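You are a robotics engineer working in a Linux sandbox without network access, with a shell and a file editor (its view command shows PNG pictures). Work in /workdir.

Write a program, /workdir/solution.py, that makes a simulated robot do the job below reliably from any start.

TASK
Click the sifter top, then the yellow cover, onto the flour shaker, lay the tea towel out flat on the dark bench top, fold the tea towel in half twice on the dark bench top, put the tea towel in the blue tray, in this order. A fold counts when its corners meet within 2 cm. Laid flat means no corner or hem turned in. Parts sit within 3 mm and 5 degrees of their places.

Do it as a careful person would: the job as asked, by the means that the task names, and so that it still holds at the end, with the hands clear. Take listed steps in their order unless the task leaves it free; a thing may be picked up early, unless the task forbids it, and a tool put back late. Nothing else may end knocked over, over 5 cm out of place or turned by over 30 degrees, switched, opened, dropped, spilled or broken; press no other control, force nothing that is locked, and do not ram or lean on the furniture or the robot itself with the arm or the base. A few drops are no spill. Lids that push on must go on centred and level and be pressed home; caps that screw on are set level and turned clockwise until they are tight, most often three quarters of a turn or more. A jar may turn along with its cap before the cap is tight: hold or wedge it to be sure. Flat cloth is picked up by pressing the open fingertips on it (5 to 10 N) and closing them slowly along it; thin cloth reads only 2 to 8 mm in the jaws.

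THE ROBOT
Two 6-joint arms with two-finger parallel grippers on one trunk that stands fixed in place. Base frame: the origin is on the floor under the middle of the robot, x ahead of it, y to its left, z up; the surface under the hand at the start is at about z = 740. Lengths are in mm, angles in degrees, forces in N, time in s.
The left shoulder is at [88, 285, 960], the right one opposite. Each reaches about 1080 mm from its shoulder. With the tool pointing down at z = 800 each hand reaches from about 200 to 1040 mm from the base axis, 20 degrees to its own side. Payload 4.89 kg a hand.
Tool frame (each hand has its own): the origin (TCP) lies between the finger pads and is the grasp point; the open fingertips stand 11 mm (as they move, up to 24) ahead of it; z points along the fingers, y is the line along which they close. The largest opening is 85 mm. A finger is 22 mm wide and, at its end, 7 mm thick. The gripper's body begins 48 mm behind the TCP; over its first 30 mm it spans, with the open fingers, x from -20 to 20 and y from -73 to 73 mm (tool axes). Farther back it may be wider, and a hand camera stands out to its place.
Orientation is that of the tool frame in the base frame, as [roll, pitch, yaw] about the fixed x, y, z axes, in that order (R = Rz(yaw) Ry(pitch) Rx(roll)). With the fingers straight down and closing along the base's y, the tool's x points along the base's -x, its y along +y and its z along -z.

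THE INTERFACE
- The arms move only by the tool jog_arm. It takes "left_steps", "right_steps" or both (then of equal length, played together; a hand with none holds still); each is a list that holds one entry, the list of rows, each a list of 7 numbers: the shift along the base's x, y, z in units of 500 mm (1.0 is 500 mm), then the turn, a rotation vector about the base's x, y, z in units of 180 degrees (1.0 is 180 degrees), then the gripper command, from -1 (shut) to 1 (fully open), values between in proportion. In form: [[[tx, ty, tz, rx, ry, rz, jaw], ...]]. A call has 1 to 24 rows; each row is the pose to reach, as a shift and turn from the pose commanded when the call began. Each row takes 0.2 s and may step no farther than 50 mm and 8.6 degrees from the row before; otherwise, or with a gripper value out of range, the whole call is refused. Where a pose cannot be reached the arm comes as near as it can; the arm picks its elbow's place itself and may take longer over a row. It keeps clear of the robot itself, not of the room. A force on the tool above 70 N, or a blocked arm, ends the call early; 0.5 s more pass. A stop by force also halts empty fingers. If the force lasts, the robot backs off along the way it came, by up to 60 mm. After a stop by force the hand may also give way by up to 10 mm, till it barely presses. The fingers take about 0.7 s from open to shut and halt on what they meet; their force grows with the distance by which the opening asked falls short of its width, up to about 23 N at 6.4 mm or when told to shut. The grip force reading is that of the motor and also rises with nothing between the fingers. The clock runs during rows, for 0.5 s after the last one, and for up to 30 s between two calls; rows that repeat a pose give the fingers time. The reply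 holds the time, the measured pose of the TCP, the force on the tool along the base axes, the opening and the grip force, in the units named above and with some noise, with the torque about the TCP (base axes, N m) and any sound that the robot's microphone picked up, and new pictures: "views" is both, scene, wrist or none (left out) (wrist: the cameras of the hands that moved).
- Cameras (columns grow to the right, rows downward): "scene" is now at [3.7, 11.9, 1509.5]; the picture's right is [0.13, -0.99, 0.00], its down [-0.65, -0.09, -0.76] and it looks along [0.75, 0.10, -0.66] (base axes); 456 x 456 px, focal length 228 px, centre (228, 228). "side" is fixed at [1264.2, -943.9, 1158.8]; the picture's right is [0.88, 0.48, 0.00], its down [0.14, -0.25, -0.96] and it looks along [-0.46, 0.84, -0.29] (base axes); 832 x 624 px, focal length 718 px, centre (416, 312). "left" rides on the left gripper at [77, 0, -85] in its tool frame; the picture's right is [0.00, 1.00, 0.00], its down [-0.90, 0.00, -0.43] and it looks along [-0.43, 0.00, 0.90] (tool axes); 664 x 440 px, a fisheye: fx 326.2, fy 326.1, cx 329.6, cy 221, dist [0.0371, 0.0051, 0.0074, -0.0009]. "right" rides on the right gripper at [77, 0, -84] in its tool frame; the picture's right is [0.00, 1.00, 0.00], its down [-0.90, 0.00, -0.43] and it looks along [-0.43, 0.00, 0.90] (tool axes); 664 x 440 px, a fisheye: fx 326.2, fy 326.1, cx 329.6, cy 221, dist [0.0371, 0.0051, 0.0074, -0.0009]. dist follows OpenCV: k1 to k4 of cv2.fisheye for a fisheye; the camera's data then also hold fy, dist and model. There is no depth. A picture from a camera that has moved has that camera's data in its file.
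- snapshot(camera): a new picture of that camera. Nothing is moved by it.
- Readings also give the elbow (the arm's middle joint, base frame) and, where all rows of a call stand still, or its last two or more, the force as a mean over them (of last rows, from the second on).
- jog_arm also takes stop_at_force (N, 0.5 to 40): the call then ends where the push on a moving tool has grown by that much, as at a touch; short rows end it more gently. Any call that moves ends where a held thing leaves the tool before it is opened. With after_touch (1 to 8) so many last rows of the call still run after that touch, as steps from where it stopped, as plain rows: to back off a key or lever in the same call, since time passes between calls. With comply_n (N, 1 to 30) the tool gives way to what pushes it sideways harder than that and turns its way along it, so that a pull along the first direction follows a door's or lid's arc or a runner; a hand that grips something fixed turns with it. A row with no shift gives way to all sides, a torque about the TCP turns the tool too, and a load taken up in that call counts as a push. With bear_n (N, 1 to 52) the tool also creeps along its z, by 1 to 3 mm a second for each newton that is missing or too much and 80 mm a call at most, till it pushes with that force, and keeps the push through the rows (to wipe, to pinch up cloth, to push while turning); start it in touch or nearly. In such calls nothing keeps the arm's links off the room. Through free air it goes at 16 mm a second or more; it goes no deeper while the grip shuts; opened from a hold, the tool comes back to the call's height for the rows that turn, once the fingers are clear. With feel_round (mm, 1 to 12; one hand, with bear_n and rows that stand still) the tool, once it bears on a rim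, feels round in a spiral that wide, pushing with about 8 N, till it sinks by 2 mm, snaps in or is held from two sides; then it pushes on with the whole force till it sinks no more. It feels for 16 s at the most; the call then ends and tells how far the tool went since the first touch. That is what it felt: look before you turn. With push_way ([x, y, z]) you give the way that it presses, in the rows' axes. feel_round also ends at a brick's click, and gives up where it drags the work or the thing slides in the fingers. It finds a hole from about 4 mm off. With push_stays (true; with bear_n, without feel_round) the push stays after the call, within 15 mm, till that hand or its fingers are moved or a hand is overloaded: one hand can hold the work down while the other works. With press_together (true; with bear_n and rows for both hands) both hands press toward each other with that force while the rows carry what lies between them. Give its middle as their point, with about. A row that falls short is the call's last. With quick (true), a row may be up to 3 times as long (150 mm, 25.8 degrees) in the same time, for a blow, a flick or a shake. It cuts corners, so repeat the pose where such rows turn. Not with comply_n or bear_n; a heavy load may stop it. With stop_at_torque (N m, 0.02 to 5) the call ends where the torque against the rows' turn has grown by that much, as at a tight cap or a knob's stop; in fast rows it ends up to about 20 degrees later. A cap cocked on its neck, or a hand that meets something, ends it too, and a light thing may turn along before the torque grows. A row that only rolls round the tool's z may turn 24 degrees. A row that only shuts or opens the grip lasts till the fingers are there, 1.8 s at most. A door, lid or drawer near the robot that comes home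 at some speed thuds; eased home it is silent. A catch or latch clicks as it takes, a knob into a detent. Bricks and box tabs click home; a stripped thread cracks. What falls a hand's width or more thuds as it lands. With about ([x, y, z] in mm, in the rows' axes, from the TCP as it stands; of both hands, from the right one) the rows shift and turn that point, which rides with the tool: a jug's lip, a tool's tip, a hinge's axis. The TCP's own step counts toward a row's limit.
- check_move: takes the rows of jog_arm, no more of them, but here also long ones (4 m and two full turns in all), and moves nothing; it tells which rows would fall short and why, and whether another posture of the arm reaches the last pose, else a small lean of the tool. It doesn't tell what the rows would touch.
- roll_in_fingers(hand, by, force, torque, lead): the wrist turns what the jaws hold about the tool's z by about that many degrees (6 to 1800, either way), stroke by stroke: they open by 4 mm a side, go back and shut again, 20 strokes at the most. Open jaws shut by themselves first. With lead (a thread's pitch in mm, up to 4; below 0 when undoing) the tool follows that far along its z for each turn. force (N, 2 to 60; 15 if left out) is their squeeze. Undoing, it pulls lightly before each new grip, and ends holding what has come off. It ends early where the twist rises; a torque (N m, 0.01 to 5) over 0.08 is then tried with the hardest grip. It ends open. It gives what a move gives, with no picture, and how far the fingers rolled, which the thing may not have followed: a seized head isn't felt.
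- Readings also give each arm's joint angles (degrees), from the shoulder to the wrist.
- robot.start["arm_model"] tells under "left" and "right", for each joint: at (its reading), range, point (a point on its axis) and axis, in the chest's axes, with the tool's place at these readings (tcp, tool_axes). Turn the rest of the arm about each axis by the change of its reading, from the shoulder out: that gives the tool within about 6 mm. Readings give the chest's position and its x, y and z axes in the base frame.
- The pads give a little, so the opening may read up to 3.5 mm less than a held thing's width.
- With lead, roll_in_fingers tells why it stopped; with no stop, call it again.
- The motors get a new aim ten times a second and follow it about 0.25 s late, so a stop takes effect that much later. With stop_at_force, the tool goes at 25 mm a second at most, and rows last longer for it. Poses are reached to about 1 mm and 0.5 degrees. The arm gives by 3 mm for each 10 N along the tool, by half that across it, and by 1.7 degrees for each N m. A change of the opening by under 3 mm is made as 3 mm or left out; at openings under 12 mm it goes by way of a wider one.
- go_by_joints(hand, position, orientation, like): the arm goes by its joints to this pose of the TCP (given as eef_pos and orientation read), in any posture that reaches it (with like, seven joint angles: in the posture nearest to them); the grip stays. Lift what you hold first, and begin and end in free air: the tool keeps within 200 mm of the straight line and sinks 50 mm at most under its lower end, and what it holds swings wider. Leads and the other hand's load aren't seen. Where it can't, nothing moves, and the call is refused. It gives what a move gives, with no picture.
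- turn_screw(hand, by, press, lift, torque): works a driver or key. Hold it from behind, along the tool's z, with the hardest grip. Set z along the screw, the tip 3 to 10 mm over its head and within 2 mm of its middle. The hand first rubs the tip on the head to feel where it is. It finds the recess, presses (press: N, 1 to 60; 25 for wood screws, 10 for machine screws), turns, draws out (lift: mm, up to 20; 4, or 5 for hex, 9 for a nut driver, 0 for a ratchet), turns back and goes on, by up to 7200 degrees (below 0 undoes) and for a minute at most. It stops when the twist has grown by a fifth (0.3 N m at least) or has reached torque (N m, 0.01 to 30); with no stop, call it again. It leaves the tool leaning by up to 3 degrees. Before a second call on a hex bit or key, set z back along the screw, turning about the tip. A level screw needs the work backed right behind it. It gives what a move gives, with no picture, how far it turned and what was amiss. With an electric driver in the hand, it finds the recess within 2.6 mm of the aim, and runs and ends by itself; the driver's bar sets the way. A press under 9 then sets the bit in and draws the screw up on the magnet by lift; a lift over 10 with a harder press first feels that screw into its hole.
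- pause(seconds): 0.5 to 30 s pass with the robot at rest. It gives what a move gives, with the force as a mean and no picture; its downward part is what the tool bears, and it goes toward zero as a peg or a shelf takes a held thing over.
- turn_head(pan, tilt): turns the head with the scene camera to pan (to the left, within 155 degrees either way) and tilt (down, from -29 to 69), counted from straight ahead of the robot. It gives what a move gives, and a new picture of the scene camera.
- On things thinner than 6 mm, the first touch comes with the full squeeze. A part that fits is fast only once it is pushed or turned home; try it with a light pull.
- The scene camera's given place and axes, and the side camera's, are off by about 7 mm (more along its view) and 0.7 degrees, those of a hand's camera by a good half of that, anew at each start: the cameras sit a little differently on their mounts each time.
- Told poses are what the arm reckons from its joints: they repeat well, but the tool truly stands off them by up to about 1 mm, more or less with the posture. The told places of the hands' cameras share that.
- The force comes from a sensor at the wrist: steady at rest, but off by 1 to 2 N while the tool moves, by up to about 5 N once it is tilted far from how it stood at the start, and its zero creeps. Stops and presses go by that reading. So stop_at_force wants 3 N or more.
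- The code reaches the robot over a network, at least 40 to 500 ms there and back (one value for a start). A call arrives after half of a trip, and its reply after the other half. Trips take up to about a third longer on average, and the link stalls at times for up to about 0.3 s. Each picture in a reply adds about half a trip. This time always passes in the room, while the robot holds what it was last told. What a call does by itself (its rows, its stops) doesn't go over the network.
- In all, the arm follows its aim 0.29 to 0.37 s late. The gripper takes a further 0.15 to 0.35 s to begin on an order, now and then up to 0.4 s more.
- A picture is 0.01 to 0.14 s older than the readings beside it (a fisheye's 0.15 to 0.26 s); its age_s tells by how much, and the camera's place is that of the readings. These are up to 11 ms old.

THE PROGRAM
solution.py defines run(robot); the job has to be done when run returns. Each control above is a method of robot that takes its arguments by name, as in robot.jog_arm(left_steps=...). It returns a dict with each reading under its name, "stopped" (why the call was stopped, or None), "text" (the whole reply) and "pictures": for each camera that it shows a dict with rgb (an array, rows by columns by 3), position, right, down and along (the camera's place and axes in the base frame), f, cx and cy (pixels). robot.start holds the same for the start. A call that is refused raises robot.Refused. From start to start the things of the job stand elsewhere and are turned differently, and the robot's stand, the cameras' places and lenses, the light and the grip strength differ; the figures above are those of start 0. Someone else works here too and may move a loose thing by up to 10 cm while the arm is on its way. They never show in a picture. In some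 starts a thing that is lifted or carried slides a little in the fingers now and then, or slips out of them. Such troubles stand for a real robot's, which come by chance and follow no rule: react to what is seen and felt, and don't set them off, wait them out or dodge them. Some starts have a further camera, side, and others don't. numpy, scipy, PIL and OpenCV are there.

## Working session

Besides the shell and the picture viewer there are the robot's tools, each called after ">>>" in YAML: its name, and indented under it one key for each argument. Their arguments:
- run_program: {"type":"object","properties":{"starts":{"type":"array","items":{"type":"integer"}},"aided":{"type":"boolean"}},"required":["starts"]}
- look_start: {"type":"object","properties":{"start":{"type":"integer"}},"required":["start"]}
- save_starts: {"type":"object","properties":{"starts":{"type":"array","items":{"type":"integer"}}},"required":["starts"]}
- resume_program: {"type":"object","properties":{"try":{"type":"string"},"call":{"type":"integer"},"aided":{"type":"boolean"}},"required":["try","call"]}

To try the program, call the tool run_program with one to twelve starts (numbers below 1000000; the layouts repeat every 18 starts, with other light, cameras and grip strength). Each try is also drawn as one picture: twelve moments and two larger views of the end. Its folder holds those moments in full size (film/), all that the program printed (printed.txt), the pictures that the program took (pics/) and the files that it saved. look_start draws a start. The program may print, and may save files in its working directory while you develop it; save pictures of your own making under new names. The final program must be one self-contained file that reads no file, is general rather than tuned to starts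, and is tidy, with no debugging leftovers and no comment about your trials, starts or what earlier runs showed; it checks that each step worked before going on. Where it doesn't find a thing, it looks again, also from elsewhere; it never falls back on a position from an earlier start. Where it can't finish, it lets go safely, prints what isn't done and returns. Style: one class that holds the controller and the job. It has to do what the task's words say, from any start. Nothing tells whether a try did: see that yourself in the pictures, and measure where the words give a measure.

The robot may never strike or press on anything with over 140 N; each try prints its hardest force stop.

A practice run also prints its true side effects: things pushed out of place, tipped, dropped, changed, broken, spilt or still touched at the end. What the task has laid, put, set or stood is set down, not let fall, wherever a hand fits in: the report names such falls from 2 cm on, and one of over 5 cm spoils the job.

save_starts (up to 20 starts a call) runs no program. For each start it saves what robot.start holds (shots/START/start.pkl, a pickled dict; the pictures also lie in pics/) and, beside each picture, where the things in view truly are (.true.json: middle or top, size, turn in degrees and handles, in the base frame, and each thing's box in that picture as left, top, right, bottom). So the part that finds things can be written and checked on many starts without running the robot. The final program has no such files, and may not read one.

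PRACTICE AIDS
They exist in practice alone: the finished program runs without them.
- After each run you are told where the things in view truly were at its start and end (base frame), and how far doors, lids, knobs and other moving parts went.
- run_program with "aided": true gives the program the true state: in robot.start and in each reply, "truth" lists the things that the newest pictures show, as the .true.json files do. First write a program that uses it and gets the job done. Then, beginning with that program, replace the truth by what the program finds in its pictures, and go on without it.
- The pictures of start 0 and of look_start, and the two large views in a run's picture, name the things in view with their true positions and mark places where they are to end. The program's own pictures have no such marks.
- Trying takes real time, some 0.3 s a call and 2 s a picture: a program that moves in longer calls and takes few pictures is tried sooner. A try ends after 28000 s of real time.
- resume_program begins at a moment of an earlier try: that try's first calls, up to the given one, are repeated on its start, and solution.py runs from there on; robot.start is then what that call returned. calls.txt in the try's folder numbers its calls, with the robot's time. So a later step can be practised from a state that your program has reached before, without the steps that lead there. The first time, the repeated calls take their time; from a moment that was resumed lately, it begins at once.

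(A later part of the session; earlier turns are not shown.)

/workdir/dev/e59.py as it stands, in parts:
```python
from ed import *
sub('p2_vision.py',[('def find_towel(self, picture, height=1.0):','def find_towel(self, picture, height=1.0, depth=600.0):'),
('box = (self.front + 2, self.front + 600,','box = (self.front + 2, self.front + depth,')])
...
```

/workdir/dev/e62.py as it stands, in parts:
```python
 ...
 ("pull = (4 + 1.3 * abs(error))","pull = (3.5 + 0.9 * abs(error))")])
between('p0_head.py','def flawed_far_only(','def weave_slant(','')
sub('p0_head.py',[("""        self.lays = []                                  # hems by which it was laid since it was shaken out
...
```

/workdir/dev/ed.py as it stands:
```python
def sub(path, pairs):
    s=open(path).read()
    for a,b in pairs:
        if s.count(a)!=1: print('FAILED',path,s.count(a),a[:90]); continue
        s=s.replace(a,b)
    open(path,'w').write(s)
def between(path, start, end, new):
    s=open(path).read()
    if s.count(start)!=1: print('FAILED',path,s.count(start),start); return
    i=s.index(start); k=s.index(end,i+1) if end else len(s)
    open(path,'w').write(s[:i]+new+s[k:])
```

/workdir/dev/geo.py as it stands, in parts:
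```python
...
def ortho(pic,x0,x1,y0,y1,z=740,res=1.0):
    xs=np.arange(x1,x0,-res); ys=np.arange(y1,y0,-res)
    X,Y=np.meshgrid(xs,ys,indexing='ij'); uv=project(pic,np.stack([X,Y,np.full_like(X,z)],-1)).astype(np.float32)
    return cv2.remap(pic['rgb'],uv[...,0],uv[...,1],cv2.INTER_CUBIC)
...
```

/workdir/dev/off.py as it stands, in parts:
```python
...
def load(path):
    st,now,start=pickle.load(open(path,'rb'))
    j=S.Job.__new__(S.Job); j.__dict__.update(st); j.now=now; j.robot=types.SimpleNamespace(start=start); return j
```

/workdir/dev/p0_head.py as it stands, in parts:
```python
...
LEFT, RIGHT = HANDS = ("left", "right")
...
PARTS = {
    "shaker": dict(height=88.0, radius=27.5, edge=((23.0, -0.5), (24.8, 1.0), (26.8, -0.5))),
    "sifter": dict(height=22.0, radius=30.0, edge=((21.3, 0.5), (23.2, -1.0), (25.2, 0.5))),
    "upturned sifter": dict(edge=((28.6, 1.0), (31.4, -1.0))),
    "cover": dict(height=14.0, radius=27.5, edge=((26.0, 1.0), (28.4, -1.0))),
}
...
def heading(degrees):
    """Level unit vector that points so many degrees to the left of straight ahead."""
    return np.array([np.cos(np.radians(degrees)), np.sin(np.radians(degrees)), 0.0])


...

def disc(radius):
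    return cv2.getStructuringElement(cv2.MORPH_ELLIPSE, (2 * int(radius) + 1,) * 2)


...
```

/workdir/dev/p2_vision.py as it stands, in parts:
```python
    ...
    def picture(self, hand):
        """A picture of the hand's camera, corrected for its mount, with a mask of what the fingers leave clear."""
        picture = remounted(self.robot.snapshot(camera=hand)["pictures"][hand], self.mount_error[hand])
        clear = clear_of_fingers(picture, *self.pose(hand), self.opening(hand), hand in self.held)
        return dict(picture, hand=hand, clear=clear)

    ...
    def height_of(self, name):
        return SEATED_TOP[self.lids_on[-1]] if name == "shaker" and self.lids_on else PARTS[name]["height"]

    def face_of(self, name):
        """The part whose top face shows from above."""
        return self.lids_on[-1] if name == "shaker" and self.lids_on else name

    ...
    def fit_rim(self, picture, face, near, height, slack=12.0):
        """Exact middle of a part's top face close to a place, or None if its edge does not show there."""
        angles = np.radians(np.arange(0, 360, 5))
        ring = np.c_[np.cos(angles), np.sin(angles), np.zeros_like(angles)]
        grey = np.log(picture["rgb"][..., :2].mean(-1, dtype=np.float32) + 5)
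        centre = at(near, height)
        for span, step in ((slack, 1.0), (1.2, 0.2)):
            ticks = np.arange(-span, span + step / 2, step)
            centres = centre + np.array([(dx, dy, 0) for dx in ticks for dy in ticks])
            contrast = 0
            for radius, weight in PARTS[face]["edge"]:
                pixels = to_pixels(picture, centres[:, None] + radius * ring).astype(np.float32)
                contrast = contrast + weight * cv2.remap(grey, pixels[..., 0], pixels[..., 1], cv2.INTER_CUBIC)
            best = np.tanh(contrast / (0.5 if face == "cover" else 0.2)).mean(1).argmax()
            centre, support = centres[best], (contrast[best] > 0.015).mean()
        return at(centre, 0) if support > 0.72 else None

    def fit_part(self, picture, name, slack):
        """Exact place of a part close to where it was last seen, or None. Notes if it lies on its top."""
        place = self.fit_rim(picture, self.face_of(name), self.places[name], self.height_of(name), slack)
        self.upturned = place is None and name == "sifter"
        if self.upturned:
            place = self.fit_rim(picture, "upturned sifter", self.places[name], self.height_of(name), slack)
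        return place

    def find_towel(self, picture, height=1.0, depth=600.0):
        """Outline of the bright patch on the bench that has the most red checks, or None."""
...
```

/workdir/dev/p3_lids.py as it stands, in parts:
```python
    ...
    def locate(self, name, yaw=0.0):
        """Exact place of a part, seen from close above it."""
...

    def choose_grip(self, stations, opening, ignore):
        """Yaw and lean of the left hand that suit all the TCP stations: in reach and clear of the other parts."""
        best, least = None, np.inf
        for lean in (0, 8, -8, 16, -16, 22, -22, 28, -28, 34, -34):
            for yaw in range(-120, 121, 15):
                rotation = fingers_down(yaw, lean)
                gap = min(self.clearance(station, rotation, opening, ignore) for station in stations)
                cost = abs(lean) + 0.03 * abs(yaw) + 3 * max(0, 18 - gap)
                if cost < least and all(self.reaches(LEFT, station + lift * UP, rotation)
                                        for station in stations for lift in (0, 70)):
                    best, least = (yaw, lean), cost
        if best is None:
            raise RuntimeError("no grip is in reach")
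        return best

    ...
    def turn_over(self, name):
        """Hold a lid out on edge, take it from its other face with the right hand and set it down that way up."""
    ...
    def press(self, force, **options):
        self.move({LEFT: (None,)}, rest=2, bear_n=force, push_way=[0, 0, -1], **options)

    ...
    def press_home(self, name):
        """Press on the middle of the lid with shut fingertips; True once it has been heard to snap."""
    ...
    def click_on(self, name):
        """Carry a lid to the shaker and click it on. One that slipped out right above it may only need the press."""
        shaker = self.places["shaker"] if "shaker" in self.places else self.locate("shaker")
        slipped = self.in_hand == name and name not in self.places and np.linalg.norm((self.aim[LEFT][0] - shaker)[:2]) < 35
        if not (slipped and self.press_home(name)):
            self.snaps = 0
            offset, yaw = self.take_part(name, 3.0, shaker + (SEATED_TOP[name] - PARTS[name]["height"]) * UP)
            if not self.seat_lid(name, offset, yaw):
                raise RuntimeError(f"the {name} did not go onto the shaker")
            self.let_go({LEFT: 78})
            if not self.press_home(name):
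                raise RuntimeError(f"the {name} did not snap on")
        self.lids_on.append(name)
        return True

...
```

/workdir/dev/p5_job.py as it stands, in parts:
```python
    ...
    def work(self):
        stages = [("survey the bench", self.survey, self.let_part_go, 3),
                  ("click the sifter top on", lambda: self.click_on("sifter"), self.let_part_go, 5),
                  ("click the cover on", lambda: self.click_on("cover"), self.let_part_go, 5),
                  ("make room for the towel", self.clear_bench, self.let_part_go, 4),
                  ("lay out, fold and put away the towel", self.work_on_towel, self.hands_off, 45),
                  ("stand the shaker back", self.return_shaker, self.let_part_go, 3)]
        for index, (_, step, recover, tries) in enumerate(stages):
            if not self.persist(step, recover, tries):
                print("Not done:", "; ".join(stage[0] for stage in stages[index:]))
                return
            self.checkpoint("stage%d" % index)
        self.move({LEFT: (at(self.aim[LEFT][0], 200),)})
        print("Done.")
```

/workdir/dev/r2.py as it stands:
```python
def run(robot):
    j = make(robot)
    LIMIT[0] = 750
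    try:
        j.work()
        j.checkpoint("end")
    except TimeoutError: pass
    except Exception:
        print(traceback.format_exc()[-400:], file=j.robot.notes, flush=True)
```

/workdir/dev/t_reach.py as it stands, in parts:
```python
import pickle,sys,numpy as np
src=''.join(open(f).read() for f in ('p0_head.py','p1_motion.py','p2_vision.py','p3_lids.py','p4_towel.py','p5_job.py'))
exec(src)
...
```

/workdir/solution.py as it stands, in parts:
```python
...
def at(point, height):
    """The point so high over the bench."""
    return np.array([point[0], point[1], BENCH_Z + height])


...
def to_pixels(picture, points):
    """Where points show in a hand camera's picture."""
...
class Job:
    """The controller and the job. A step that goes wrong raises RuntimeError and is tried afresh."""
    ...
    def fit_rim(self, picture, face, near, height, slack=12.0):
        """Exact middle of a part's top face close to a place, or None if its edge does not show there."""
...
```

```bash
cd /workdir/dev; cat > upc.py <<'EOF'
import glob,pickle,sys,numpy as np,types,cv2
sys.path.insert(0,'/workdir')
import solution as S
from solution import *
np.set_printoptions(precision=2,suppress=True,linewidth=220)
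def prof(pic,c,h,radii):
    angles=np.radians(np.arange(0,360,5)); ring=np.c_[np.cos(angles),np.sin(angles),0*angles]
    grey=np.log(pic["rgb"][...,:2].mean(-1,dtype=np.float32)+5)
    px=to_pixels(pic,at(c,h)+np.array(radii)[:,None,None]*ring).astype(np.float32)
    return cv2.remap(grey,px[...,0],px[...,1],cv2.INTER_LINEAR)
fs=sorted(glob.glob('../runs/06[0-8]_start*/*_l_locate.pkl')+glob.glob('../runs/06[0-8]_start*/*_l_take_part.pkl'))
res=[]
for f in fs:
    d=pickle.load(open(f,'rb')); st=d['state']; pic=d['pic']
    t=d['truth'].get('shaker cover')
    if not t or t['centre'][2]>760 or 'cover' not in st['places']: continue
    c=np.array(t['centre'],float)
    if np.linalg.norm(pic['position']-c)>290: continue
    px=to_pixels(pic,c[None])[0]
    if np.hypot(px[0]-330,px[1]-221)>110: continue
    j=S.Job.__new__(S.Job); j.__dict__.update(st)
    p=j.fit_rim(pic,'cover',c,14.0,6.0)
    if p is None: print(f,'none'); continue
    g=prof(pic,p,14,[8,14,18,20,21,22,23,24,25,26,27])
    m=np.median(g,axis=1)
    res.append((t['tilt'],f,m-m[-2],np.median(g[9]-g[6]),np.median(g[9]-g[5]),np.mean(g[9]-g[6]>0.08),np.linalg.norm(p[:2]-c[:2]),np.exp(m[0])))
for r in res:
    if r[0]>90: print(r)
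up=[r for r in res if r[0]<90]
print(len(up)); 
for r in sorted(up,key=lambda r:-r[3])[:8]: print(r)
EOF
python3 upc.py
```

```text
../runs/060_start39/017_l_locate.pkl none
(180, '../runs/068_start61/058_l_locate.pkl', array([-0.01, -0.03, -0.13, -0.2 , -0.23, -0.27, -0.29, -0.13, -0.01,  0.  , -0.35], dtype=float32), np.float32(0.2840774), np.float32(0.26676512), np.float64(0.9583333333333334), np.float64(1.2165525060596507), np.float32(253.48293))
(180, '../runs/068_start61/060_l_locate.pkl', array([-0.  , -0.01, -0.07, -0.14, -0.17, -0.21, -0.22, -0.09, -0.01,  0.  , -0.26], dtype=float32), np.float32(0.21845412), np.float32(0.2065413), np.float64(0.9722222222222222), np.float64(1.1999999999999993), np.float32(259.54123))
(180, '../runs/068_start61/062_l_take_part.pkl', array([-0.01, -0.04, -0.16, -0.25, -0.28, -0.3 , -0.29, -0.1 , -0.01,  0.  , -0.29], dtype=float32), np.float32(0.28630567), np.float32(0.31313205), np.float64(1.0), np.float64(1.0), np.float32(250.82558))
45
(0, '../runs/060_start49/030_l_take_part.pkl', array([-0.  , -0.  , -0.01, -0.01, -0.01, -0.01, -0.01, -0.01,  0.  ,  0.  , -0.25], dtype=float32), np.float32(0.0051527023), np.float32(0.0040905476), np.float64(0.0), np.float64(1.6124515496596676), np.float32(197.16058))
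(0, '../runs/067_start55/041_l_take_part.pkl', array([ 0.  ,  0.  ,  0.  ,  0.  ,  0.  ,  0.  ,  0.  ,  0.  ,  0.  ,  0.  , -0.22], dtype=float32), np.float32(-0.0026860237), np.float32(-0.003156662), np.float64(0.0), np.float64(0.8000000000000114), np.float32(259.62134))
(0, '../runs/067_start55/039_l_locate.pkl', array([ 0.  ,  0.  ,  0.  ,  0.  ,  0.  ,  0.  ,  0.  ,  0.  ,  0.  ,  0.  , -0.28], dtype=float32), np.float32(-0.0033836365), np.float32(-0.0029993057), np.float64(0.0), np.float64(0.39999999999997726), np.float32(259.5795))
(0, '../runs/068_start61/033_l_locate.pkl', array([ 0.01,  0.01,  0.01,  0.01,  0.01,  0.01,  0.01,  0.01,  0.01,  0.  , -0.37], dtype=float32), np.float32(-0.0054905415), np.float32(-0.0075035095), np.float64(0.0), np.float64(1.6492422502470807), np.float32(259.65982))
(0, '../runs/067_start63/030_l_take_part.pkl', array([ 0.01,  0.01,  0.01,  0.01,  0.01,  0.01,  0.01,  0.01,  0.01,  0.  , -0.27], dtype=float32), np.float32(-0.008934259), np.float32(-0.008386612), np.float64(0.0), np.float64(1.523154621172796), np.float32(259.5456))
(0, '../runs/068_start61/083_l_locate.pkl', array([ 0.01,  0.01,  0.01,  0.01,  0.01,  0.01,  0.01,  0.01,  0.01,  0.  , -0.37], dtype=float32), np.float32(-0.009180307), np.float32(-0.007119179), np.float64(0.0), np.float64(1.3416407864998834), np.float32(259.58246))
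(0, '../runs/060_start49/028_l_locate.pkl', array([ 0.02,  0.01,  0.01,  0.01,  0.01,  0.02,  0.02,  0.02,  0.02,  0.  , -0.35], dtype=float32), np.float32(-0.01015687), np.float32(-0.010175228), np.float64(0.0), np.float64(1.2165525060596962), np.float32(219.29651))
(0, '../runs/067_start64/030_l_take_part.pkl', array([ 0.04,  0.03,  0.02,  0.02,  0.02,  0.02,  0.02,  0.03,  0.03,  0.  , -0.32], dtype=float32), np.float32(-0.011160135), np.float32(-0.012726545), np.float64(0.0), np.float64(2.23606797749979), np.float32(220.31255))
```

```bash
cd /workdir/dev; cat > e69.py <<'EOF'
from ed import *
sub('p0_head.py',[('''def disc(radius):''','''def on_rings(picture, centres, radius):
    """Log brightness all round level circles of this radius, one row for each centre."""
    ring = radius * np.array([heading(angle) for angle in range(0, 360, 5)])
    pixels = to_pixels(picture, np.reshape(centres, (-1, 1, 3)) + ring).astype(np.float32)
    grey = np.log(picture["rgb"][..., :2].mean(-1, dtype=np.float32) + 5)
    return cv2.remap(grey, pixels[..., 0], pixels[..., 1], cv2.INTER_CUBIC)


def disc(radius):''')])
sub('p2_vision.py',[('''        angles = np.radians(np.arange(0, 360, 5))
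        ring = np.c_[np.cos(angles), np.sin(angles), np.zeros_like(angles)]
        grey = np.log(picture["rgb"][..., :2].mean(-1, dtype=np.float32) + 5)
''',''),
('''            contrast = 0
            for radius, weight in PARTS[face]["edge"]:
                pixels = to_pixels(picture, centres[:, None] + radius * ring).astype(np.float32)
                contrast = contrast + weight * cv2.remap(grey, pixels[..., 0], pixels[..., 1], cv2.INTER_CUBIC)
''','''            contrast = sum(weight * on_rings(picture, centres, radius) for radius, weight in PARTS[face]["edge"])
'''),
('''        place = self.fit_rim(picture, self.face_of(name), self.places[name], self.height_of(name), slack)
        self.upturned = place is None and name == "sifter"
        if self.upturned:
            place = self.fit_rim(picture, "upturned sifter", self.places[name], self.height_of(name), slack)
        return place
''','''        near, height = self.places[name], self.height_of(name)
        place = self.fit_rim(picture, self.face_of(name), near, height, slack)
        self.upturned = name == "sifter" and place is None
        if self.upturned:
            place = self.fit_rim(picture, "upturned sifter", near, height, slack)
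        elif name == "cover" and place is not None:
            hollow, rim = (on_rings(picture, at(place, height), radius) for radius in (22.5, 26.0))
            self.upturned = np.median(rim - hollow) > 0.06
        return place
''')])
sub('p3_lids.py',[('''        """Carry a lid to the shaker and click it on. One that slipped out right above it may only need the press."""
        shaker = self.places["shaker"] if "shaker" in self.places else self.locate("shaker")
        slipped = self.in_hand == name and name not in self.places and np.linalg.norm((self.aim[LEFT][0] - shaker)[:2]) < 35
        if not (slipped and self.press_home(name)):
            self.snaps = 0
''','''        """Carry a lid to the shaker and click it on. One that slipped out may only need the press, or lie on its top."""
        shaker = self.places["shaker"] if "shaker" in self.places else self.locate("shaker")
        handled = self.in_hand == name
        over_shaker = handled and name not in self.places and np.linalg.norm((self.aim[LEFT][0] - shaker)[:2]) < 35
        if not (over_shaker and self.press_home(name)):
            if handled and self.locate(name) is not None and self.upturned:
                self.turn_over(name)
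                return False
            self.snaps = 0
''')])
sub('p5_job.py',[('"sifter"), self.let_part_go, 5)','"sifter"), self.let_part_go, 7)'),('"cover"), self.let_part_go, 5)','"cover"), self.let_part_go, 7)')])
EOF
PYTHONPATH=. python3 e69.py; cat fake.py | head -80
```

```text
"""Kinematic dry run: checks reach and row limits of the towel routines."""
import sys; sys.path.insert(0,'/workdir/dev')
from off import *
class Fake:
    def __init__(s,j): s.j=j; s.start=j.robot.start; s.n=0
    def jog_arm(s,**kw):
        now=dict(s.j.now,stopped=None,text='')
        for h in HANDS:
            if h+'_steps' in kw:
                rows=np.array(kw[h+'_steps'][0]); p,r=s.j.aim[h]
                d=np.diff(np.vstack([np.zeros(7),rows]),axis=0)
                assert np.linalg.norm(d[:,:3],axis=1).max()*500<50
                for row in rows[::2].tolist()+[rows[-1].tolist()]:
                    P=p+np.array(row[:3])*500; R=Rotation.from_rotvec(np.array(row[3:6])*np.pi)*r
                    if not s.j.reaches(h,P,R):
                        import traceback; print('  short',h,P.round(),[x.name for x in traceback.extract_stack()[1:-3]])
                now[h+'_eef_pos']=P; now[h+'_orientation']=R.as_euler('xyz',degrees=True); now[h+'_gripper_width']=max(2.5,(rows[-1,6]+1)*42.5); now[h+'_grasp_force']=30
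        return now
def fake(path):
    j=load(path); j.robot=Fake(j); j.note=lambda *a:None; j.shot=j.closeup=lambda *a:None; return j
def rect(x0,x1,y0,y1):
    c=np.array([[x0,y0],[x1,y0],[x1,y1],[x0,y1]],float); return c,np.linspace(c,np.roll(c,-1,0),200).transpose(1,0,2).reshape(-1,2)
if __name__=='__main__':
  for run in ('013_start0','013_start2'):
    j=fake(f'/workdir/runs/{run}/cp_lids.pkl'); y=j.towel_side(); print(run,y)
    j.picture=lambda h:None; j.find_tray=lambda p:True
    j.move({RIGHT:j.right_rest()})
    c,o=rect(650,940,y,y+425); j.find_towel=lambda p,h=0,d=0: rect(577,840,y,y+425)[1]; j.lay_by_hem(o,c[0],c[3],np.array([1.,0]))
    c,o=rect(597,915,y,y+425); j.find_towel=lambda p,h=0,d=0: rect(677,1000,y,y+425)[1]; j.look_at_towel(); j.lay_by_hem(o,c[1],c[2],np.array([-1.,0]))
    for i in range(4): j.smooth_corner(rect(597,915,y,y+430)[0],i,20)
    j.look_at_towel(); j.turn_round(rect(597,915,y,y+425)[0]); j.look_at_towel()
    j.look_at_towel();j.fold_once(rect(597,915,y,y+425)[0]); j.look_at_towel(); j.find_towel=lambda p,h=0,d=0: rect(600,800,80,237)[1]; j.fold_again(rect(590,1020,80,237)[0]); j.look_at_towel(); ty=j.tray[:,1].mean(); j.find_towel=lambda p,h=0,d=0: rect(670,890,ty-80,ty+80)[1]; print(j.put_in_tray(rect(620,832,y+45,y+205)[0])); j.fetch_back(j.find_towel(0))
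    j.find_towel=lambda p,h=0,d=0: rect(690,750,y+130,y+600)[1]; j.look_at_towel()
    j.shake_out(rect(780,900,y+100,y+300)[1],False); j.look_at_towel()
    c=np.array([[615,y+10],[875,y+215],[615,y+540]],float); o=np.linspace(c,np.roll(c,-1,0),200).transpose(1,0,2).reshape(-1,2)
    j.lay_by_hem(o,c[1],c[2],unit(c[0]-c[1])); j.held={LEFT:0.6}; j.hands_off()
```

```bash
cd /workdir/dev; cat > e70.py <<'EOF'
from ed import *
sub('p3_lids.py',[('''            if handled and self.locate(name) is not None and self.upturned:
''','''            if handled and self.lies_upturned(name):
'''),
('''    def choose_grip(self, stations''','''    def lies_upturned(self, name):
        self.locate(name)
        return self.upturned

    def choose_grip(self, stations''')])
EOF
PYTHONPATH=. python3 e70.py; sed -i 's/LIMIT\[0\] = 750/LIMIT[0] = 1300/' r2.py
./mk.sh p0_head.py p1_motion.py p2_vision.py p3_lids.py p4_towel.py p5_job.py devwrap.py r2.py; python3 fake.py 2>&1 | grep -v put_in_tray | head -30
cat > upc2.py <<'EOF'
import glob,pickle,sys
from off import *
for f in sorted(glob.glob('../runs/068_start61/*_l_locate.pkl')+glob.glob('../runs/068_start61/*_l_take_part.pkl')):
    d=pickle.load(open(f,'rb')); j=S.Job.__new__(S.Job); j.__dict__.update(d['state'])
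    n=int(f.split('/')[-1][:3]); name='sifter' if n<32 else 'cover'
    print(n,name,j.fit_part(d['pic'],name,15.0),j.upturned)
EOF
python3 upc2.py; cat nn.py
```

```text
ok
013_start0 -70.0
True
013_start2 -0.08497923242452998
  short right [883.  30. 870.] ['smooth_corner']
True
6 sifter [779.5 506.3 740. ] True
8 sifter [779.7 506.3 740. ] True
10 sifter [779.9 506.3 740. ] True
31 sifter [645.9  98.6 740. ] False
33 cover [672.3 402.3 740. ] False
35 cover [672.5 402.5 740. ] False
37 cover [671.9 402.5 740. ] False
58 cover [645.9 -21.2 740. ] True
60 cover [645.9 -21.2 740. ] True
62 cover [645.9 -21.  740. ] True
83 cover [645.3 -20.2 740. ] False
import sys,glob,re
run=sys.argv[1]
for d in sorted(glob.glob(f'/workdir/runs/{run}_*'),key=lambda d:int(d.split('start')[1])):
    out=[]
    for l in open(d+'/notes.txt').read().splitlines():
        if l.startswith('CHECKPOINT'):
            w=l.split()
            if w[1]=='end': out.append('END '+w[4]+' r'+w[6])
            continue
        m=re.match(r'(.*?) #(\d+) t(\d+) ?(.*)',l)
        if not m: out.append(l.strip()[:90]); continue
        tag,n,t,rest=m.groups(); op=re.search(r'open ([\d.]+)',rest); val=rest.split('|')[0].strip()
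        if tag=='pinch': continue
        if tag=='trail': out.append(f'T#{n}:{val}')
        elif tag=='laid': out.append(f'laid#{n}:{val}')
        elif tag=='stretch':
            if int(val.split()[0])>8: out.append('str'+val.replace(' ',',').replace('False','-').replace('True','taut'))
        elif tag=='turned': out.append(f'TURN#{n}:{val}')
        elif tag=='ear': out.append('ear'+val.replace(' ',','))
        elif tag=='end': continue
        elif tag=='slack': out.append('slack')
        elif tag=='hem': out.append('hem'+val.replace(' ',','))
        elif tag in('look','tray'):
            full=op and (float(op.group(1))>0.9 or not val.startswith('None') or (out and out[-1].startswith(('L0','L1'))))
            k='L'+val.split()[0].replace('None','') if tag=='look' else 'TRAY'
            out.append(f'{k}#{n}'+(f'({op.group(1)[1:] if op.group(1)<"1" else "1"}' if op else '(')+(' '+' '.join(val.split()[1 if tag=='look' else 0:])+re.sub(r'.*top (\d+)',r' h\1',rest).replace(', ',',').replace('sides ','').replace('gaps ','g') if full else '')+')')
        else: out.append('!'+tag[:46]+'#'+n)
    print(d.split('start')[1]+':',' '.join(out))
```

>>> run_program:
  starts: [100,101,102,103,104,105,106,107,108,109,110,111]
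  aided: false

```text
start 100: the program ran to its end; ended at 727 s after 341 calls; force stops 0; side effects: none; picture: runs/069_start100/film.png
truly, at the start (base frame, mm): flour shaker middle [792.0, 510.0, 784.0], turned 47.0 degrees; sifter top middle [760.0, 381.0, 751.0], turned 56.0 degrees; shaker cover middle [764.0, 614.0, 747.0], turned 111.0 degrees; tea towel middle [884.0, 168.0, 760.0], its own corners [[858.0, 278.0, 741.0], [831.0, 192.0, 741.0], [988.0, 59.0, 741.0], [870.0, 111.0, 766.0]], 18% lying open; dark bench top top [885.0, 100.0, 740.0], turned -90.0 degrees; linen tray top [780.0, -245.0, 744.0], turned -90.0 degrees; blue tray middle [780.0, -245.0, 755.0], turned -90.0 degrees
truly, at the end (base frame, mm): flour shaker middle [796.0, 509.0, 784.0], turned 48.0 degrees; sifter top middle [796.0, 509.0, 831.0], turned 56.0 degrees; shaker cover middle [796.0, 509.0, 841.0], turned 110.0 degrees; tea towel middle [773.0, -250.0, 748.0], its own corners [[666.0, -325.0, 745.0], [665.0, -325.0, 747.0], [670.0, -321.0, 750.0], [676.0, -324.0, 751.0]], 27% lying open; dark bench top top [885.0, 100.0, 740.0], turned -90.0 degrees; linen tray top [780.0, -245.0, 744.0], turned -90.0 degrees; blue tray middle [780.0, -245.0, 755.0], turned -90.0 degrees
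Done.

start 101: the program ran to its end; ended at 879 s after 400 calls; force stops 0; side effects: none; picture: runs/069_start101/film.png
truly, at the start (base frame, mm): flour shaker middle [860.0, 530.0, 784.0], turned 53.0 degrees; sifter top middle [685.0, 526.0, 751.0], turned -173.0 degrees; shaker cover middle [678.0, 420.0, 747.0], turned 94.0 degrees; tea towel middle [888.0, 132.0, 760.0], its own corners [[820.0, 231.0, 741.0], [828.0, 141.0, 741.0], [1026.0, 92.0, 741.0], [907.0, 60.0, 770.0]], 19% lying open; linen tray top [780.0, -195.0, 744.0], turned -90.0 degrees; blue tray middle [780.0, -195.0, 755.0], turned -90.0 degrees
truly, at the end (base frame, mm): flour shaker middle [861.0, 530.0, 784.0], turned 53.0 degrees; sifter top middle [861.0, 530.0, 831.0], turned -172.0 degrees; shaker cover middle [861.0, 530.0, 841.0], turned 95.0 degrees; tea towel middle [772.0, -196.0, 748.0], its own corners [[666.0, -270.0, 748.0], [673.0, -272.0, 749.0], [668.0, -273.0, 745.0], [669.0, -273.0, 747.0]], 26% lying open; dark bench top top [885.0, 150.0, 740.0], turned -90.0 degrees; linen tray top [780.0, -195.0, 744.0], turned -90.0 degrees; blue tray middle [780.0, -195.0, 755.0], turned -90.0 degrees
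Trying again: the jaws caught no cloth
Done.

start 102: the program ran to its end; ended at 597 s after 276 calls; force stops 0; side effects: none; picture: runs/069_start102/film.png
truly, at the start (base frame, mm): flour shaker middle [890.0, 380.0, 784.0], turned 152.0 degrees; sifter top middle [826.0, 525.0, 751.0], turned -109.0 degrees; shaker cover middle [693.0, 365.0, 747.0], turned 146.0 degrees; tea towel middle [825.0, 143.0, 760.0], its own corners [[795.0, 252.0, 741.0], [774.0, 160.0, 741.0], [936.0, 31.0, 742.0], [824.0, 59.0, 754.0]], 17% lying open; dark bench top top [885.0, 100.0, 740.0], turned -90.0 degrees; linen tray top [780.0, -245.0, 744.0], turned -90.0 degrees
truly, at the end (base frame, mm): flour shaker middle [891.0, 380.0, 784.0], turned 152.0 degrees; sifter top middle [891.0, 380.0, 831.0], turned -109.0 degrees; shaker cover middle [891.0, 380.0, 841.0], turned 147.0 degrees; tea towel middle [775.0, -247.0, 748.0], its own corners [[671.0, -321.0, 745.0], [671.0, -323.0, 746.0], [670.0, -320.0, 750.0], [673.0, -323.0, 754.0]], 26% lying open; dark bench top top [885.0, 100.0, 740.0], turned -90.0 degrees; linen tray top [780.0, -245.0, 744.0], turned -90.0 degrees; blue tray middle [780.0, -245.0, 755.0], turned -90.0 degrees
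Done.

start 103: the program ran to its end; ended at 449 s after 223 calls; force stops 0; side effects: none; picture: runs/069_start103/film.png
truly, at the start (base frame, mm): flour shaker middle [899.0, 462.0, 784.0], turned 29.0 degrees; sifter top middle [710.0, 516.0, 751.0], turned -3.0 degrees; shaker cover middle [823.0, 612.0, 747.0], turned -24.0 degrees; tea towel middle [829.0, 247.0, 761.0], its own corners [[829.0, 364.0, 741.0], [812.0, 261.0, 741.0], [906.0, 131.0, 741.0], [835.0, 216.0, 780.0]], 18% lying open; dark bench top top [885.0, 150.0, 740.0], turned -90.0 degrees; linen tray top [780.0, -195.0, 744.0], turned -90.0 degrees; blue tray middle [780.0, -195.0, 755.0], turned -90.0 degrees
truly, at the end (base frame, mm): flour shaker middle [900.0, 462.0, 784.0], turned 29.0 degrees; sifter top middle [900.0, 462.0, 831.0], turned -3.0 degrees; shaker cover middle [900.0, 462.0, 841.0], turned -24.0 degrees; tea towel middle [774.0, -195.0, 748.0], its own corners [[667.0, -268.0, 753.0], [687.0, -263.0, 763.0], [666.0, -266.0, 745.0], [671.0, -269.0, 747.0]], 27% lying open; dark bench top top [885.0, 150.0, 740.0], turned -90.0 degrees; linen tray top [780.0, -195.0, 744.0], turned -90.0 degrees; blue tray middle [780.0, -195.0, 755.0], turned -90.0 degrees
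Done.

start 104: the program ran to its end; ended at 1395 s after 648 calls; force stops 0; side effects: none; picture: runs/069_start104/film.png
truly, at the start (base frame, mm): flour shaker middle [816.0, 633.0, 784.0], turned -54.0 degrees; sifter top middle [694.0, 700.0, 751.0], turned 110.0 degrees; shaker cover middle [801.0, 513.0, 747.0], turned -11.0 degrees; tea towel middle [893.0, 191.0, 765.0], its own corners [[886.0, 304.0, 741.0], [838.0, 213.0, 741.0], [978.0, 76.0, 751.0], [871.0, 98.0, 748.0]], 18% lying open; dark bench top top [885.0, 200.0, 740.0], turned -90.0 degrees; linen tray top [780.0, -145.0, 744.0], turned -90.0 degrees; blue tray middle [780.0, -145.0, 755.0], turned -90.0 degrees
truly, at the end (base frame, mm): flour shaker middle [814.0, 635.0, 784.0], turned -53.0 degrees; sifter top middle [814.0, 635.0, 831.0], turned 111.0 degrees; shaker cover middle [814.0, 635.0, 841.0], turned -10.0 degrees; tea towel middle [773.0, -147.0, 749.0], its own corners [[666.0, -223.0, 747.0], [669.0, -222.0, 745.0], [673.0, -220.0, 760.0], [672.0, -215.0, 750.0]], 26% lying open; dark bench top top [885.0, 200.0, 740.0], turned -90.0 degrees; linen tray top [780.0, -146.0, 744.0], turned -90.0 degrees; blue tray middle [780.0, -146.0, 755.0], turned -90.0 degrees
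Done.

start 105: the program ran to its end; ended at 646 s after 314 calls; force stops 0; side effects: none; picture: runs/069_start105/film.png
truly, at the start (base frame, mm): flour shaker middle [708.0, 328.0, 784.0], turned -50.0 degrees; sifter top middle [734.0, 460.0, 751.0], turned 171.0 degrees; shaker cover middle [735.0, 608.0, 747.0], turned -6.0 degrees; tea towel middle [830.0, 205.0, 761.0], its own corners [[818.0, 327.0, 741.0], [769.0, 244.0, 741.0], [903.0, 84.0, 754.0], [822.0, 116.0, 776.0]], 19% lying open; dark bench top top [885.0, 200.0, 740.0], turned -90.0 degrees; linen tray top [780.0, -145.0, 744.0], turned -90.0 degrees; blue tray middle [780.0, -145.0, 755.0], turned -90.0 degrees
truly, at the end (base frame, mm): flour shaker middle [715.0, 334.0, 784.0], turned -65.0 degrees; sifter top middle [715.0, 334.0, 831.0], turned 155.0 degrees; shaker cover middle [715.0, 334.0, 841.0], turned -16.0 degrees; tea towel middle [771.0, -145.0, 748.0], its own corners [[667.0, -226.0, 749.0], [682.0, -210.0, 747.0], [664.0, -211.0, 752.0], [671.0, -220.0, 750.0]], 27% lying open; dark bench top top [885.0, 200.0, 740.0], turned -90.0 degrees; linen tray top [780.0, -145.0, 744.0], turned -90.0 degrees; blue tray middle [780.0, -145.0, 755.0], turned -90.0 degrees
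Done.

start 106: the program ran to its end; ended at 581 s after 258 calls; force stops 0; side effects: none; picture: runs/069_start106/film.png
truly, at the start (base frame, mm): flour shaker middle [841.0, 579.0, 784.0], turned 4.0 degrees; sifter top middle [724.0, 586.0, 751.0], turned 26.0 degrees; shaker cover middle [747.0, 430.0, 747.0], turned -114.0 degrees; tea towel middle [852.0, 237.0, 762.0], its own corners [[812.0, 355.0, 741.0], [788.0, 270.0, 741.0], [962.0, 138.0, 741.0], [823.0, 190.0, 777.0]], 19% lying open; dark bench top top [885.0, 200.0, 740.0], turned -90.0 degrees; linen tray top [780.0, -145.0, 744.0], turned -90.0 degrees; blue tray middle [780.0, -145.0, 755.0], turned -90.0 degrees
truly, at the end (base frame, mm): flour shaker middle [842.0, 579.0, 784.0], turned 4.0 degrees; sifter top middle [842.0, 579.0, 831.0], turned 26.0 degrees; shaker cover middle [842.0, 579.0, 841.0], turned -114.0 degrees; tea towel middle [770.0, -148.0, 748.0], its own corners [[662.0, -215.0, 747.0], [671.0, -224.0, 745.0], [670.0, -226.0, 750.0], [668.0, -225.0, 749.0]], 26% lying open; dark bench top top [885.0, 200.0, 740.0], turned -90.0 degrees; linen tray top [780.0, -146.0, 744.0], turned -90.0 degrees; blue tray middle [780.0, -146.0, 755.0], turned -90.0 degrees
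Done.

start 107: the program ran to its end; ended at 572 s after 283 calls; force stops 0; side effects: none; picture: runs/069_start107/film.png
truly, at the start (base frame, mm): flour shaker middle [752.0, 362.0, 784.0], turned -174.0 degrees; sifter top middle [653.0, 409.0, 751.0], turned 110.0 degrees; shaker cover middle [672.0, 506.0, 747.0], turned -134.0 degrees; tea towel middle [859.0, 151.0, 762.0], its own corners [[792.0, 249.0, 741.0], [802.0, 155.0, 741.0], [988.0, 105.0, 741.0], [855.0, 83.0, 762.0]], 18% lying open; dark bench top top [885.0, 100.0, 740.0], turned -90.0 degrees; linen tray top [780.0, -245.0, 744.0], turned -90.0 degrees
truly, at the end (base frame, mm): flour shaker middle [753.0, 363.0, 784.0], turned 164.0 degrees; sifter top middle [753.0, 363.0, 831.0], turned 88.0 degrees; shaker cover middle [753.0, 363.0, 841.0], turned -149.0 degrees; tea towel middle [774.0, -246.0, 748.0], its own corners [[671.0, -326.0, 745.0], [670.0, -326.0, 747.0], [671.0, -322.0, 748.0], [677.0, -324.0, 751.0]], 26% lying open; dark bench top top [885.0, 100.0, 740.0], turned -90.0 degrees; linen tray top [780.0, -245.0, 744.0], turned -90.0 degrees; blue tray middle [780.0, -245.0, 755.0], turned -90.0 degrees
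Done.

start 108: the program ran to its end; ended at 715 s after 294 calls; force stops 0; side effects: none; picture: runs/069_start108/film.png
truly, at the start (base frame, mm): flour shaker middle [653.0, 537.0, 784.0], turned -114.0 degrees; sifter top middle [682.0, 343.0, 751.0], turned 150.0 degrees; shaker cover middle [765.0, 600.0, 747.0], turned 11.0 degrees; tea towel middle [860.0, 106.0, 760.0], its own corners [[804.0, 230.0, 741.0], [800.0, 121.0, 741.0], [970.0, 1.0, 741.0], [823.0, 46.0, 773.0]], 20% lying open; dark bench top top [885.0, 100.0, 740.0], turned -90.0 degrees; linen tray top [780.0, -245.0, 744.0], turned -90.0 degrees; blue tray middle [780.0, -245.0, 755.0], turned -90.0 degrees
truly, at the end (base frame, mm): flour shaker middle [653.0, 536.0, 784.0], turned -114.0 degrees; sifter top middle [653.0, 536.0, 831.0], turned 146.0 degrees; shaker cover middle [653.0, 536.0, 841.0], turned 11.0 degrees; tea towel middle [773.0, -247.0, 748.0], its own corners [[665.0, -318.0, 748.0], [665.0, -322.0, 745.0], [674.0, -321.0, 749.0], [686.0, -306.0, 748.0]], 27% lying open; dark bench top top [885.0, 100.0, 740.0], turned -90.0 degrees; linen tray top [780.0, -245.0, 744.0], turned -90.0 degrees; blue tray middle [780.0, -245.0, 755.0], turned -90.0 degrees
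Done.

start 109: the program ran to its end; ended at 629 s after 312 calls; force stops 0; side effects: none; picture: runs/069_start109/film.png
truly, at the start (base frame, mm): flour shaker middle [832.0, 403.0, 784.0], turned 114.0 degrees; sifter top middle [701.0, 624.0, 751.0], turned -149.0 degrees; shaker cover middle [743.0, 432.0, 747.0], turned -81.0 degrees; tea towel middle [831.0, 166.0, 761.0], its own corners [[798.0, 280.0, 741.0], [765.0, 195.0, 741.0], [935.0, 70.0, 741.0], [820.0, 113.0, 773.0]], 19% lying open; dark bench top top [885.0, 100.0, 740.0], turned -90.0 degrees; linen tray top [780.0, -245.0, 744.0], turned -90.0 degrees; blue tray middle [780.0, -245.0, 755.0], turned -90.0 degrees
truly, at the end (base frame, mm): flour shaker middle [827.0, 402.0, 784.0], turned 118.0 degrees; sifter top middle [827.0, 402.0, 831.0], turned -145.0 degrees; shaker cover middle [827.0, 402.0, 841.0], turned -81.0 degrees; tea towel middle [773.0, -245.0, 748.0], its own corners [[669.0, -326.0, 745.0], [673.0, -323.0, 747.0], [671.0, -323.0, 752.0], [677.0, -325.0, 753.0]], 26% lying open; dark bench top top [885.0, 100.0, 740.0], turned -90.0 degrees; linen tray top [780.0, -245.0, 744.0], turned -90.0 degrees; blue tray middle [780.0, -245.0, 755.0], turned -90.0 degrees
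Trying again: the sifter did not go onto the shaker
Done.

start 110: the program ran to its end; ended at 485 s after 219 calls; force stops 0; side effects: none; picture: runs/069_start110/film.png
truly, at the start (base frame, mm): flour shaker middle [833.0, 428.0, 784.0], turned 172.0 degrees; sifter top middle [637.0, 636.0, 751.0], turned 76.0 degrees; shaker cover middle [740.0, 408.0, 747.0], turned -52.0 degrees; tea towel middle [920.0, 249.0, 762.0], its own corners [[906.0, 373.0, 743.0], [866.0, 278.0, 741.0], [1002.0, 140.0, 741.0], [894.0, 172.0, 769.0]], 17% lying open; dark bench top top [885.0, 200.0, 740.0], turned -90.0 degrees; linen tray top [780.0, -145.0, 744.0], turned -90.0 degrees; blue tray middle [780.0, -145.0, 755.0], turned -90.0 degrees
truly, at the end (base frame, mm): flour shaker middle [833.0, 429.0, 784.0], turned 172.0 degrees; sifter top middle [833.0, 429.0, 831.0], turned 75.0 degrees; shaker cover middle [833.0, 429.0, 841.0], turned -53.0 degrees; tea towel middle [772.0, -150.0, 748.0], its own corners [[669.0, -224.0, 752.0], [668.0, -222.0, 748.0], [665.0, -226.0, 747.0], [665.0, -227.0, 745.0]], 27% lying open; dark bench top top [885.0, 200.0, 740.0], turned -90.0 degrees; linen tray top [780.0, -145.0, 744.0], turned -90.0 degrees; blue tray middle [780.0, -145.0, 755.0], turned -90.0 degrees
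Done.

start 111: the program ran to its end; ended at 506 s after 231 calls; force stops 0; side effects: none; picture: runs/069_start111/film.png
truly, at the start (base frame, mm): flour shaker middle [643.0, 507.0, 784.0], turned -159.0 degrees; sifter top middle [865.0, 368.0, 751.0], turned -104.0 degrees; shaker cover middle [733.0, 479.0, 747.0], turned 155.0 degrees; tea towel middle [923.0, 84.0, 762.0], its own corners [[899.0, 213.0, 743.0], [865.0, 108.0, 741.0], [1016.0, -30.0, 744.0], [959.0, 55.0, 755.0]], 19% lying open; dark bench top top [885.0, 100.0, 740.0], turned -90.0 degrees; linen tray top [780.0, -245.0, 744.0], turned -90.0 degrees
truly, at the end (base frame, mm): flour shaker middle [644.0, 508.0, 784.0], turned -159.0 degrees; sifter top middle [644.0, 508.0, 831.0], turned -103.0 degrees; shaker cover middle [644.0, 508.0, 841.0], turned 154.0 degrees; tea towel middle [777.0, -249.0, 748.0], its own corners [[668.0, -320.0, 747.0], [672.0, -324.0, 748.0], [674.0, -322.0, 745.0], [673.0, -322.0, 747.0]], 26% lying open; dark bench top top [885.0, 100.0, 740.0], turned -90.0 degrees; linen tray top [780.0, -245.0, 744.0], turned -90.0 degrees; blue tray middle [780.0, -245.0, 755.0], turned -90.0 degrees
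Trying again: the left hand lost its load
Done.
```

```bash
cd /workdir/dev; python3 nn.py 069
```

```text
100: L#59() slack T#71:409 T#85:437 str79,taut,448 L#104() hem10,-1 str68,taut,325 laid#124:319 L#127() hem5,-1 str23,-,373 laid#146:235 L#149() T#160:400 T#174:402 str110,taut,450 L#193() hem5,-1 str12,-,371 laid#212:444 L#221() hem3,1 slack L#239() hem8,-1 laid#257:437 L0#266() L1#282() L2#307() TRAY#326() END t=726 r2195
101: L#49() T#60:394 T#74:441 str76,taut,451 L#93() hem7,-1 str50,taut,336 laid#113:335 L#116() hem8,1 str29,-,381 L#134() hem2,-1 laid#152:438 L0#161() L#177() T#188:453 str62,-,485 L#206() hem9,-1 !the jaws caught no cloth#211 L#216() T#227:357 T#241:385 str133,taut,364 L#260() hem2,-1 laid#278:438 L#287() ear1,11 L#297() TURN#297:[1,10,0,6] L#312() hem2,-1 laid#330:438 L0#339() L1#355() L2#380() TRAY#399() END t=878 r2884
102: L#59() T#70:396 T#84:419 str96,taut,428 L#103() hem5,-1 str26,taut,374 laid#123:435 L#132() ear1,13 ear2,15 L#149() TURN#149:[4,11,13,3] L#164() hem5,-1 laid#182:436 L0#191() L0#200() L1#216() slack L2#242() TRAY#261() END t=597 r1684
103: L#63() slack T#75:387 T#89:398 str114,taut,392 L#108() hem4,-1 str53,taut,339 laid#128:448 L#137() ear1,9 L0#147() L1#163() slack L2#189() TRAY#208() END t=449 r1436
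104: L#59() T#70:414 T#84:458 str58,taut,469 L#103() T#114:442 str74,taut,465 L#133() hem5,-1 str35,taut,371 laid#153:383 L#156() hem5,1 str44,taut,346 L#175() hem2,-1 slack str9,-,381 laid#195:397 L#198() T#209:473 str42,-,485 L#227() hem5,-1 laid#245:429 L#254() hem1,1 L#271() hem2,-1 laid#289:437 L0#298() L#314() T#325:434 T#339:399 str116,taut,471 L#359() hem8,-1 slack str55,taut,339 laid#380:394 L#383() hem4,1 str33,taut,352 L#402() hem5,-1 str56,taut,330 laid#422:396 L#425() hem3,1 str36,taut,350 L#444() hem5,1 str26,taut,360 L#463() hem6,-1 str60,taut,327 laid#483:376 L#486() T#497:383 T#511:325 T#525:405 str110,taut,425 L#544() hem12,-1 str67,taut,328 laid#564:439 L0#573() L1#589() L2#614() TRAY#633() END t=1395 r4956
105: L#70() slack T#82:386 T#96:383 str133,taut,379 L#115() slack T#127:475 str43,taut,476 L#146() hem8,-1 str42,taut,355 laid#166:397 L#169() hem7,1 L#186() hem4,-1 laid#204:436 L#213() ear1,12 L#223() TURN#223:[4,16,1,1] L0#238() L1#254() slack L2#280() TRAY#299() END t=646 r1903
106: L#49() slack T#61:379 T#75:343 T#89:412 str103,taut,422 L#108() hem6,-1 str24,taut,332 laid#128:363 L#131() hem5,1 str54,taut,333 L#150() hem6,-1 laid#168:437 L#177() ear2,9 L0#187() L0#196() L1#212() slack L2#238() TRAY#257() END t=581 r1787
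107: L#59() T#70:398 T#84:414 str106,taut,442 L#103() hem9,-1 slack str32,-,387 laid#127:436 L#136() ear2,10 ear3,11 L#153() TURN#153:[2,3,13,7] L#168() hem7,-1 laid#186:438 L0#195() L1#211() slack L2#237() TRAY#256() END t=572 r1648
108: L#59() T#70:442 str71,taut,447 L#89() T#100:419 !again#108 T#121:380 str136,taut,379 L#140() T#151:467 slack str48,taut,472 L#171() hem6,-1 str21,taut,373 laid#191:418 L#200() ear0,17 L0#210() L0#219() L1#235() L2#260() TRAY#279() END t=715 r2146
109: !the sifter did not go onto the shaker#21 L#82() slack T#94:405 T#108:423 str84,taut,447 L#127() hem4,-1 str27,taut,359 laid#147:402 L#150() hem7,1 slack L#168() hem1,-1 laid#186:437 L#195() TURN#195:[3,0,2,3] L#210() hem5,-1 laid#228:437 L0#237() L1#253() L2#278() TRAY#297() END t=629 r1861
110: L#59() slack T#75:423 T#89:449 str68,taut,470 L#108() hem4,-1 laid#126:436 L0#135() L0#144() L1#160() L2#185() TRAY#204() END t=485 r1513
111: L#59() slack T#71:430 !the left hand lost its load#82 L#87() slack T#99:502 str13,-,485 L#117() hem6,-1 slack str38,taut,346 laid#138:412 L0#147() L0#156() L1#172() L2#197() TRAY#216() END t=506 r1480
```

```bash
cd /workdir/dev; cat pv.py; ls ../runs/069_start103/*.pkl | tail -14; tail -12 ../runs/069_start103/notes.txt; tail -12 ../runs/069_start105/notes.txt;  tail -12 ../runs/069_start108/notes.txt
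```

```text
import sys,glob,pickle,cv2,numpy as np
sys.path.insert(0,'/workdir/dev')
from geo import ortho
def tile(f,box,res=1.0,z=742,mark=True):
    d=pickle.load(open(f,'rb')); p=d['pic']
    im=ortho(p,*box,z,res)[:,:,::-1].copy()
    t=d['truth'].get('tea towel')
    if t and mark:
        for k,c in enumerate(t["own_corners"]): cv2.circle(im,(int((box[3]-c[1])/res),int((box[1]-c[0])/res)),2,(0,200,0) if k%2==0 else (255,0,0),-1)
    cv2.putText(im,f.split('/')[-2][4:]+' '+f.split('/')[-1][:-4],(3,14),0,0.45,(0,255,255),1)
    return im
def sheet(ims,cols,out='/workdir/tmp/a.png'):
    while len(ims)%cols: ims.append(ims[0]*0)
    cv2.imwrite(out,np.vstack([np.hstack(ims[i:i+cols]) for i in range(0,len(ims),cols)]))
if __name__=='__main__':
    cols=int(sys.argv[1]); res=float(sys.argv[2]); box=[int(x) for x in sys.argv[3].split(',')]
    fs=[f for a in sys.argv[4:] for f in sorted(glob.glob('/workdir/runs/'+a+'.pkl'))]
    sheet([tile(f,box,res) for f in fs],cols)
../runs/069_start103/210_l_locate.pkl
../runs/069_start103/212_l_locate.pkl
../runs/069_start103/214_l_take_part.pkl
../runs/069_start103/222_l_locate.pkl
../runs/069_start103/cp_end.pkl
../runs/069_start103/cp_f1.pkl
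../runs/069_start103/cp_f2.pkl
../runs/069_start103/cp_flat.pkl
../runs/069_start103/cp_stage0.pkl
../runs/069_start103/cp_stage1.pkl
../runs/069_start103/cp_stage2.pkl
../runs/069_start103/cp_stage3.pkl
../runs/069_start103/cp_stage4.pkl
../runs/069_start103/cp_stage5.pkl
pinch #152 t306 [25,34] [25,34] 
look #163 t331 1 [436,152,430,156] 13 2 
CHECKPOINT f1 call 163 t=331 real 999
slack #173 t350 [32,4] [32,6] 
pinch #174 t352 [25,34] [25,34] 
look #189 t384 2 [220,159,217,159] 6 -1 
CHECKPOINT f2 call 189 t=384 real 1197
pinch #200 t404 [45,33] [40,35] 
tray #208 t424 [215,157,212,156] 5 
CHECKPOINT stage4 call 208 t=424 real 1396
CHECKPOINT stage5 call 222 t=448 real 1434
CHECKPOINT end call 223 t=449 real 1436
pinch #243 t509 [23,26] [23,26] 
look #254 t533 1 [438,154,428,157] 9 11 
CHECKPOINT f1 call 254 t=533 real 1581
slack #264 t551 [31,5] 
pinch #265 t552 [27,26] [27,26] 
look #280 t584 2 [218,158,209,156] 7 0 
CHECKPOINT f2 call 280 t=584 real 1736
pinch #291 t602 [44,26] [44,26] 
tray #299 t621 [215,164,216,166] 14 
CHECKPOINT stage4 call 299 t=621 real 1869
CHECKPOINT stage5 call 313 t=645 real 1902
CHECKPOINT end call 314 t=646 real 1903
CHECKPOINT flat call 219 t=536 real 1672
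pinch #224 t553 [25,27] [25,21] 
look #235 t580 1 [439,154,431,157] 7 -2 
CHECKPOINT f1 call 235 t=580 real 1784
pinch #245 t602 [29,27] [25,27] 
look #260 t639 2 [215,159,217,161] 3 0 
CHECKPOINT f2 call 260 t=639 real 1962
pinch #271 t662 [44,27] [44,27] 
tray #279 t684 [216,157,216,158] 5 
CHECKPOINT stage4 call 279 t=684 real 2107
CHECKPOINT stage5 call 293 t=713 real 2145
CHECKPOINT end call 294 t=715 real 2146
```

```bash
cd /workdir/dev; cat > f3.py <<'EOF'
import sys,glob,pickle,re,cv2,numpy as np
from geo import ortho
def tile(f,box,res,z):
    d=pickle.load(open(f,'rb')); im=ortho(d['pic'],*box,z,res)[:,:,::-1].copy()
    cv2.putText(im,f.split('/')[-2][4:]+' '+f.split('/')[-1][:8],(3,14),0,0.45,(0,255,255),1); return im
rows=[]
sys.path.insert(0,'/workdir'); import solution as S
for r in sys.argv[1:]:
    d='/workdir/runs/'+r; N=open(d+'/notes.txt').read()
    ns=[int(re.findall(r'look #(\d+) t\d+ %s '%k,N)[-1]) for k in '12']+[int(re.findall(r'tray #(\d+)',N)[-1])]
    ims=[]
    for k,n in enumerate(ns):
        f=glob.glob(d+'/%03d_*.pkl'%n)[0]; D=pickle.load(open(f,'rb')); j=S.Job.__new__(S.Job); j.__dict__.update(D['state'])
        o=j.find_towel(D['pic'],(3,6,10)[k]); c=(o.min(0)+o.max(0))/2
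        x0=int(o[:,0].min())-20
        if k==0:
            ims.append(tile(f,(x0,x0+260,int(c[1])-100,int(c[1])+100),0.7,743)); ims.append(tile(f,(x0+220,x0+480,int(c[1])-100,int(c[1])+100),0.7,743))
        else: ims.append(tile(f,(x0,x0+260,int(c[1])-100,int(c[1])+100),0.7,(0,746,750)[k]))
    rows.append(np.hstack(ims))
cv2.imwrite('/workdir/tmp/a.png',np.vstack(rows))
EOF
python3 f3.py 069_start103 069_start105 069_start108
```

```text
(no output)
```

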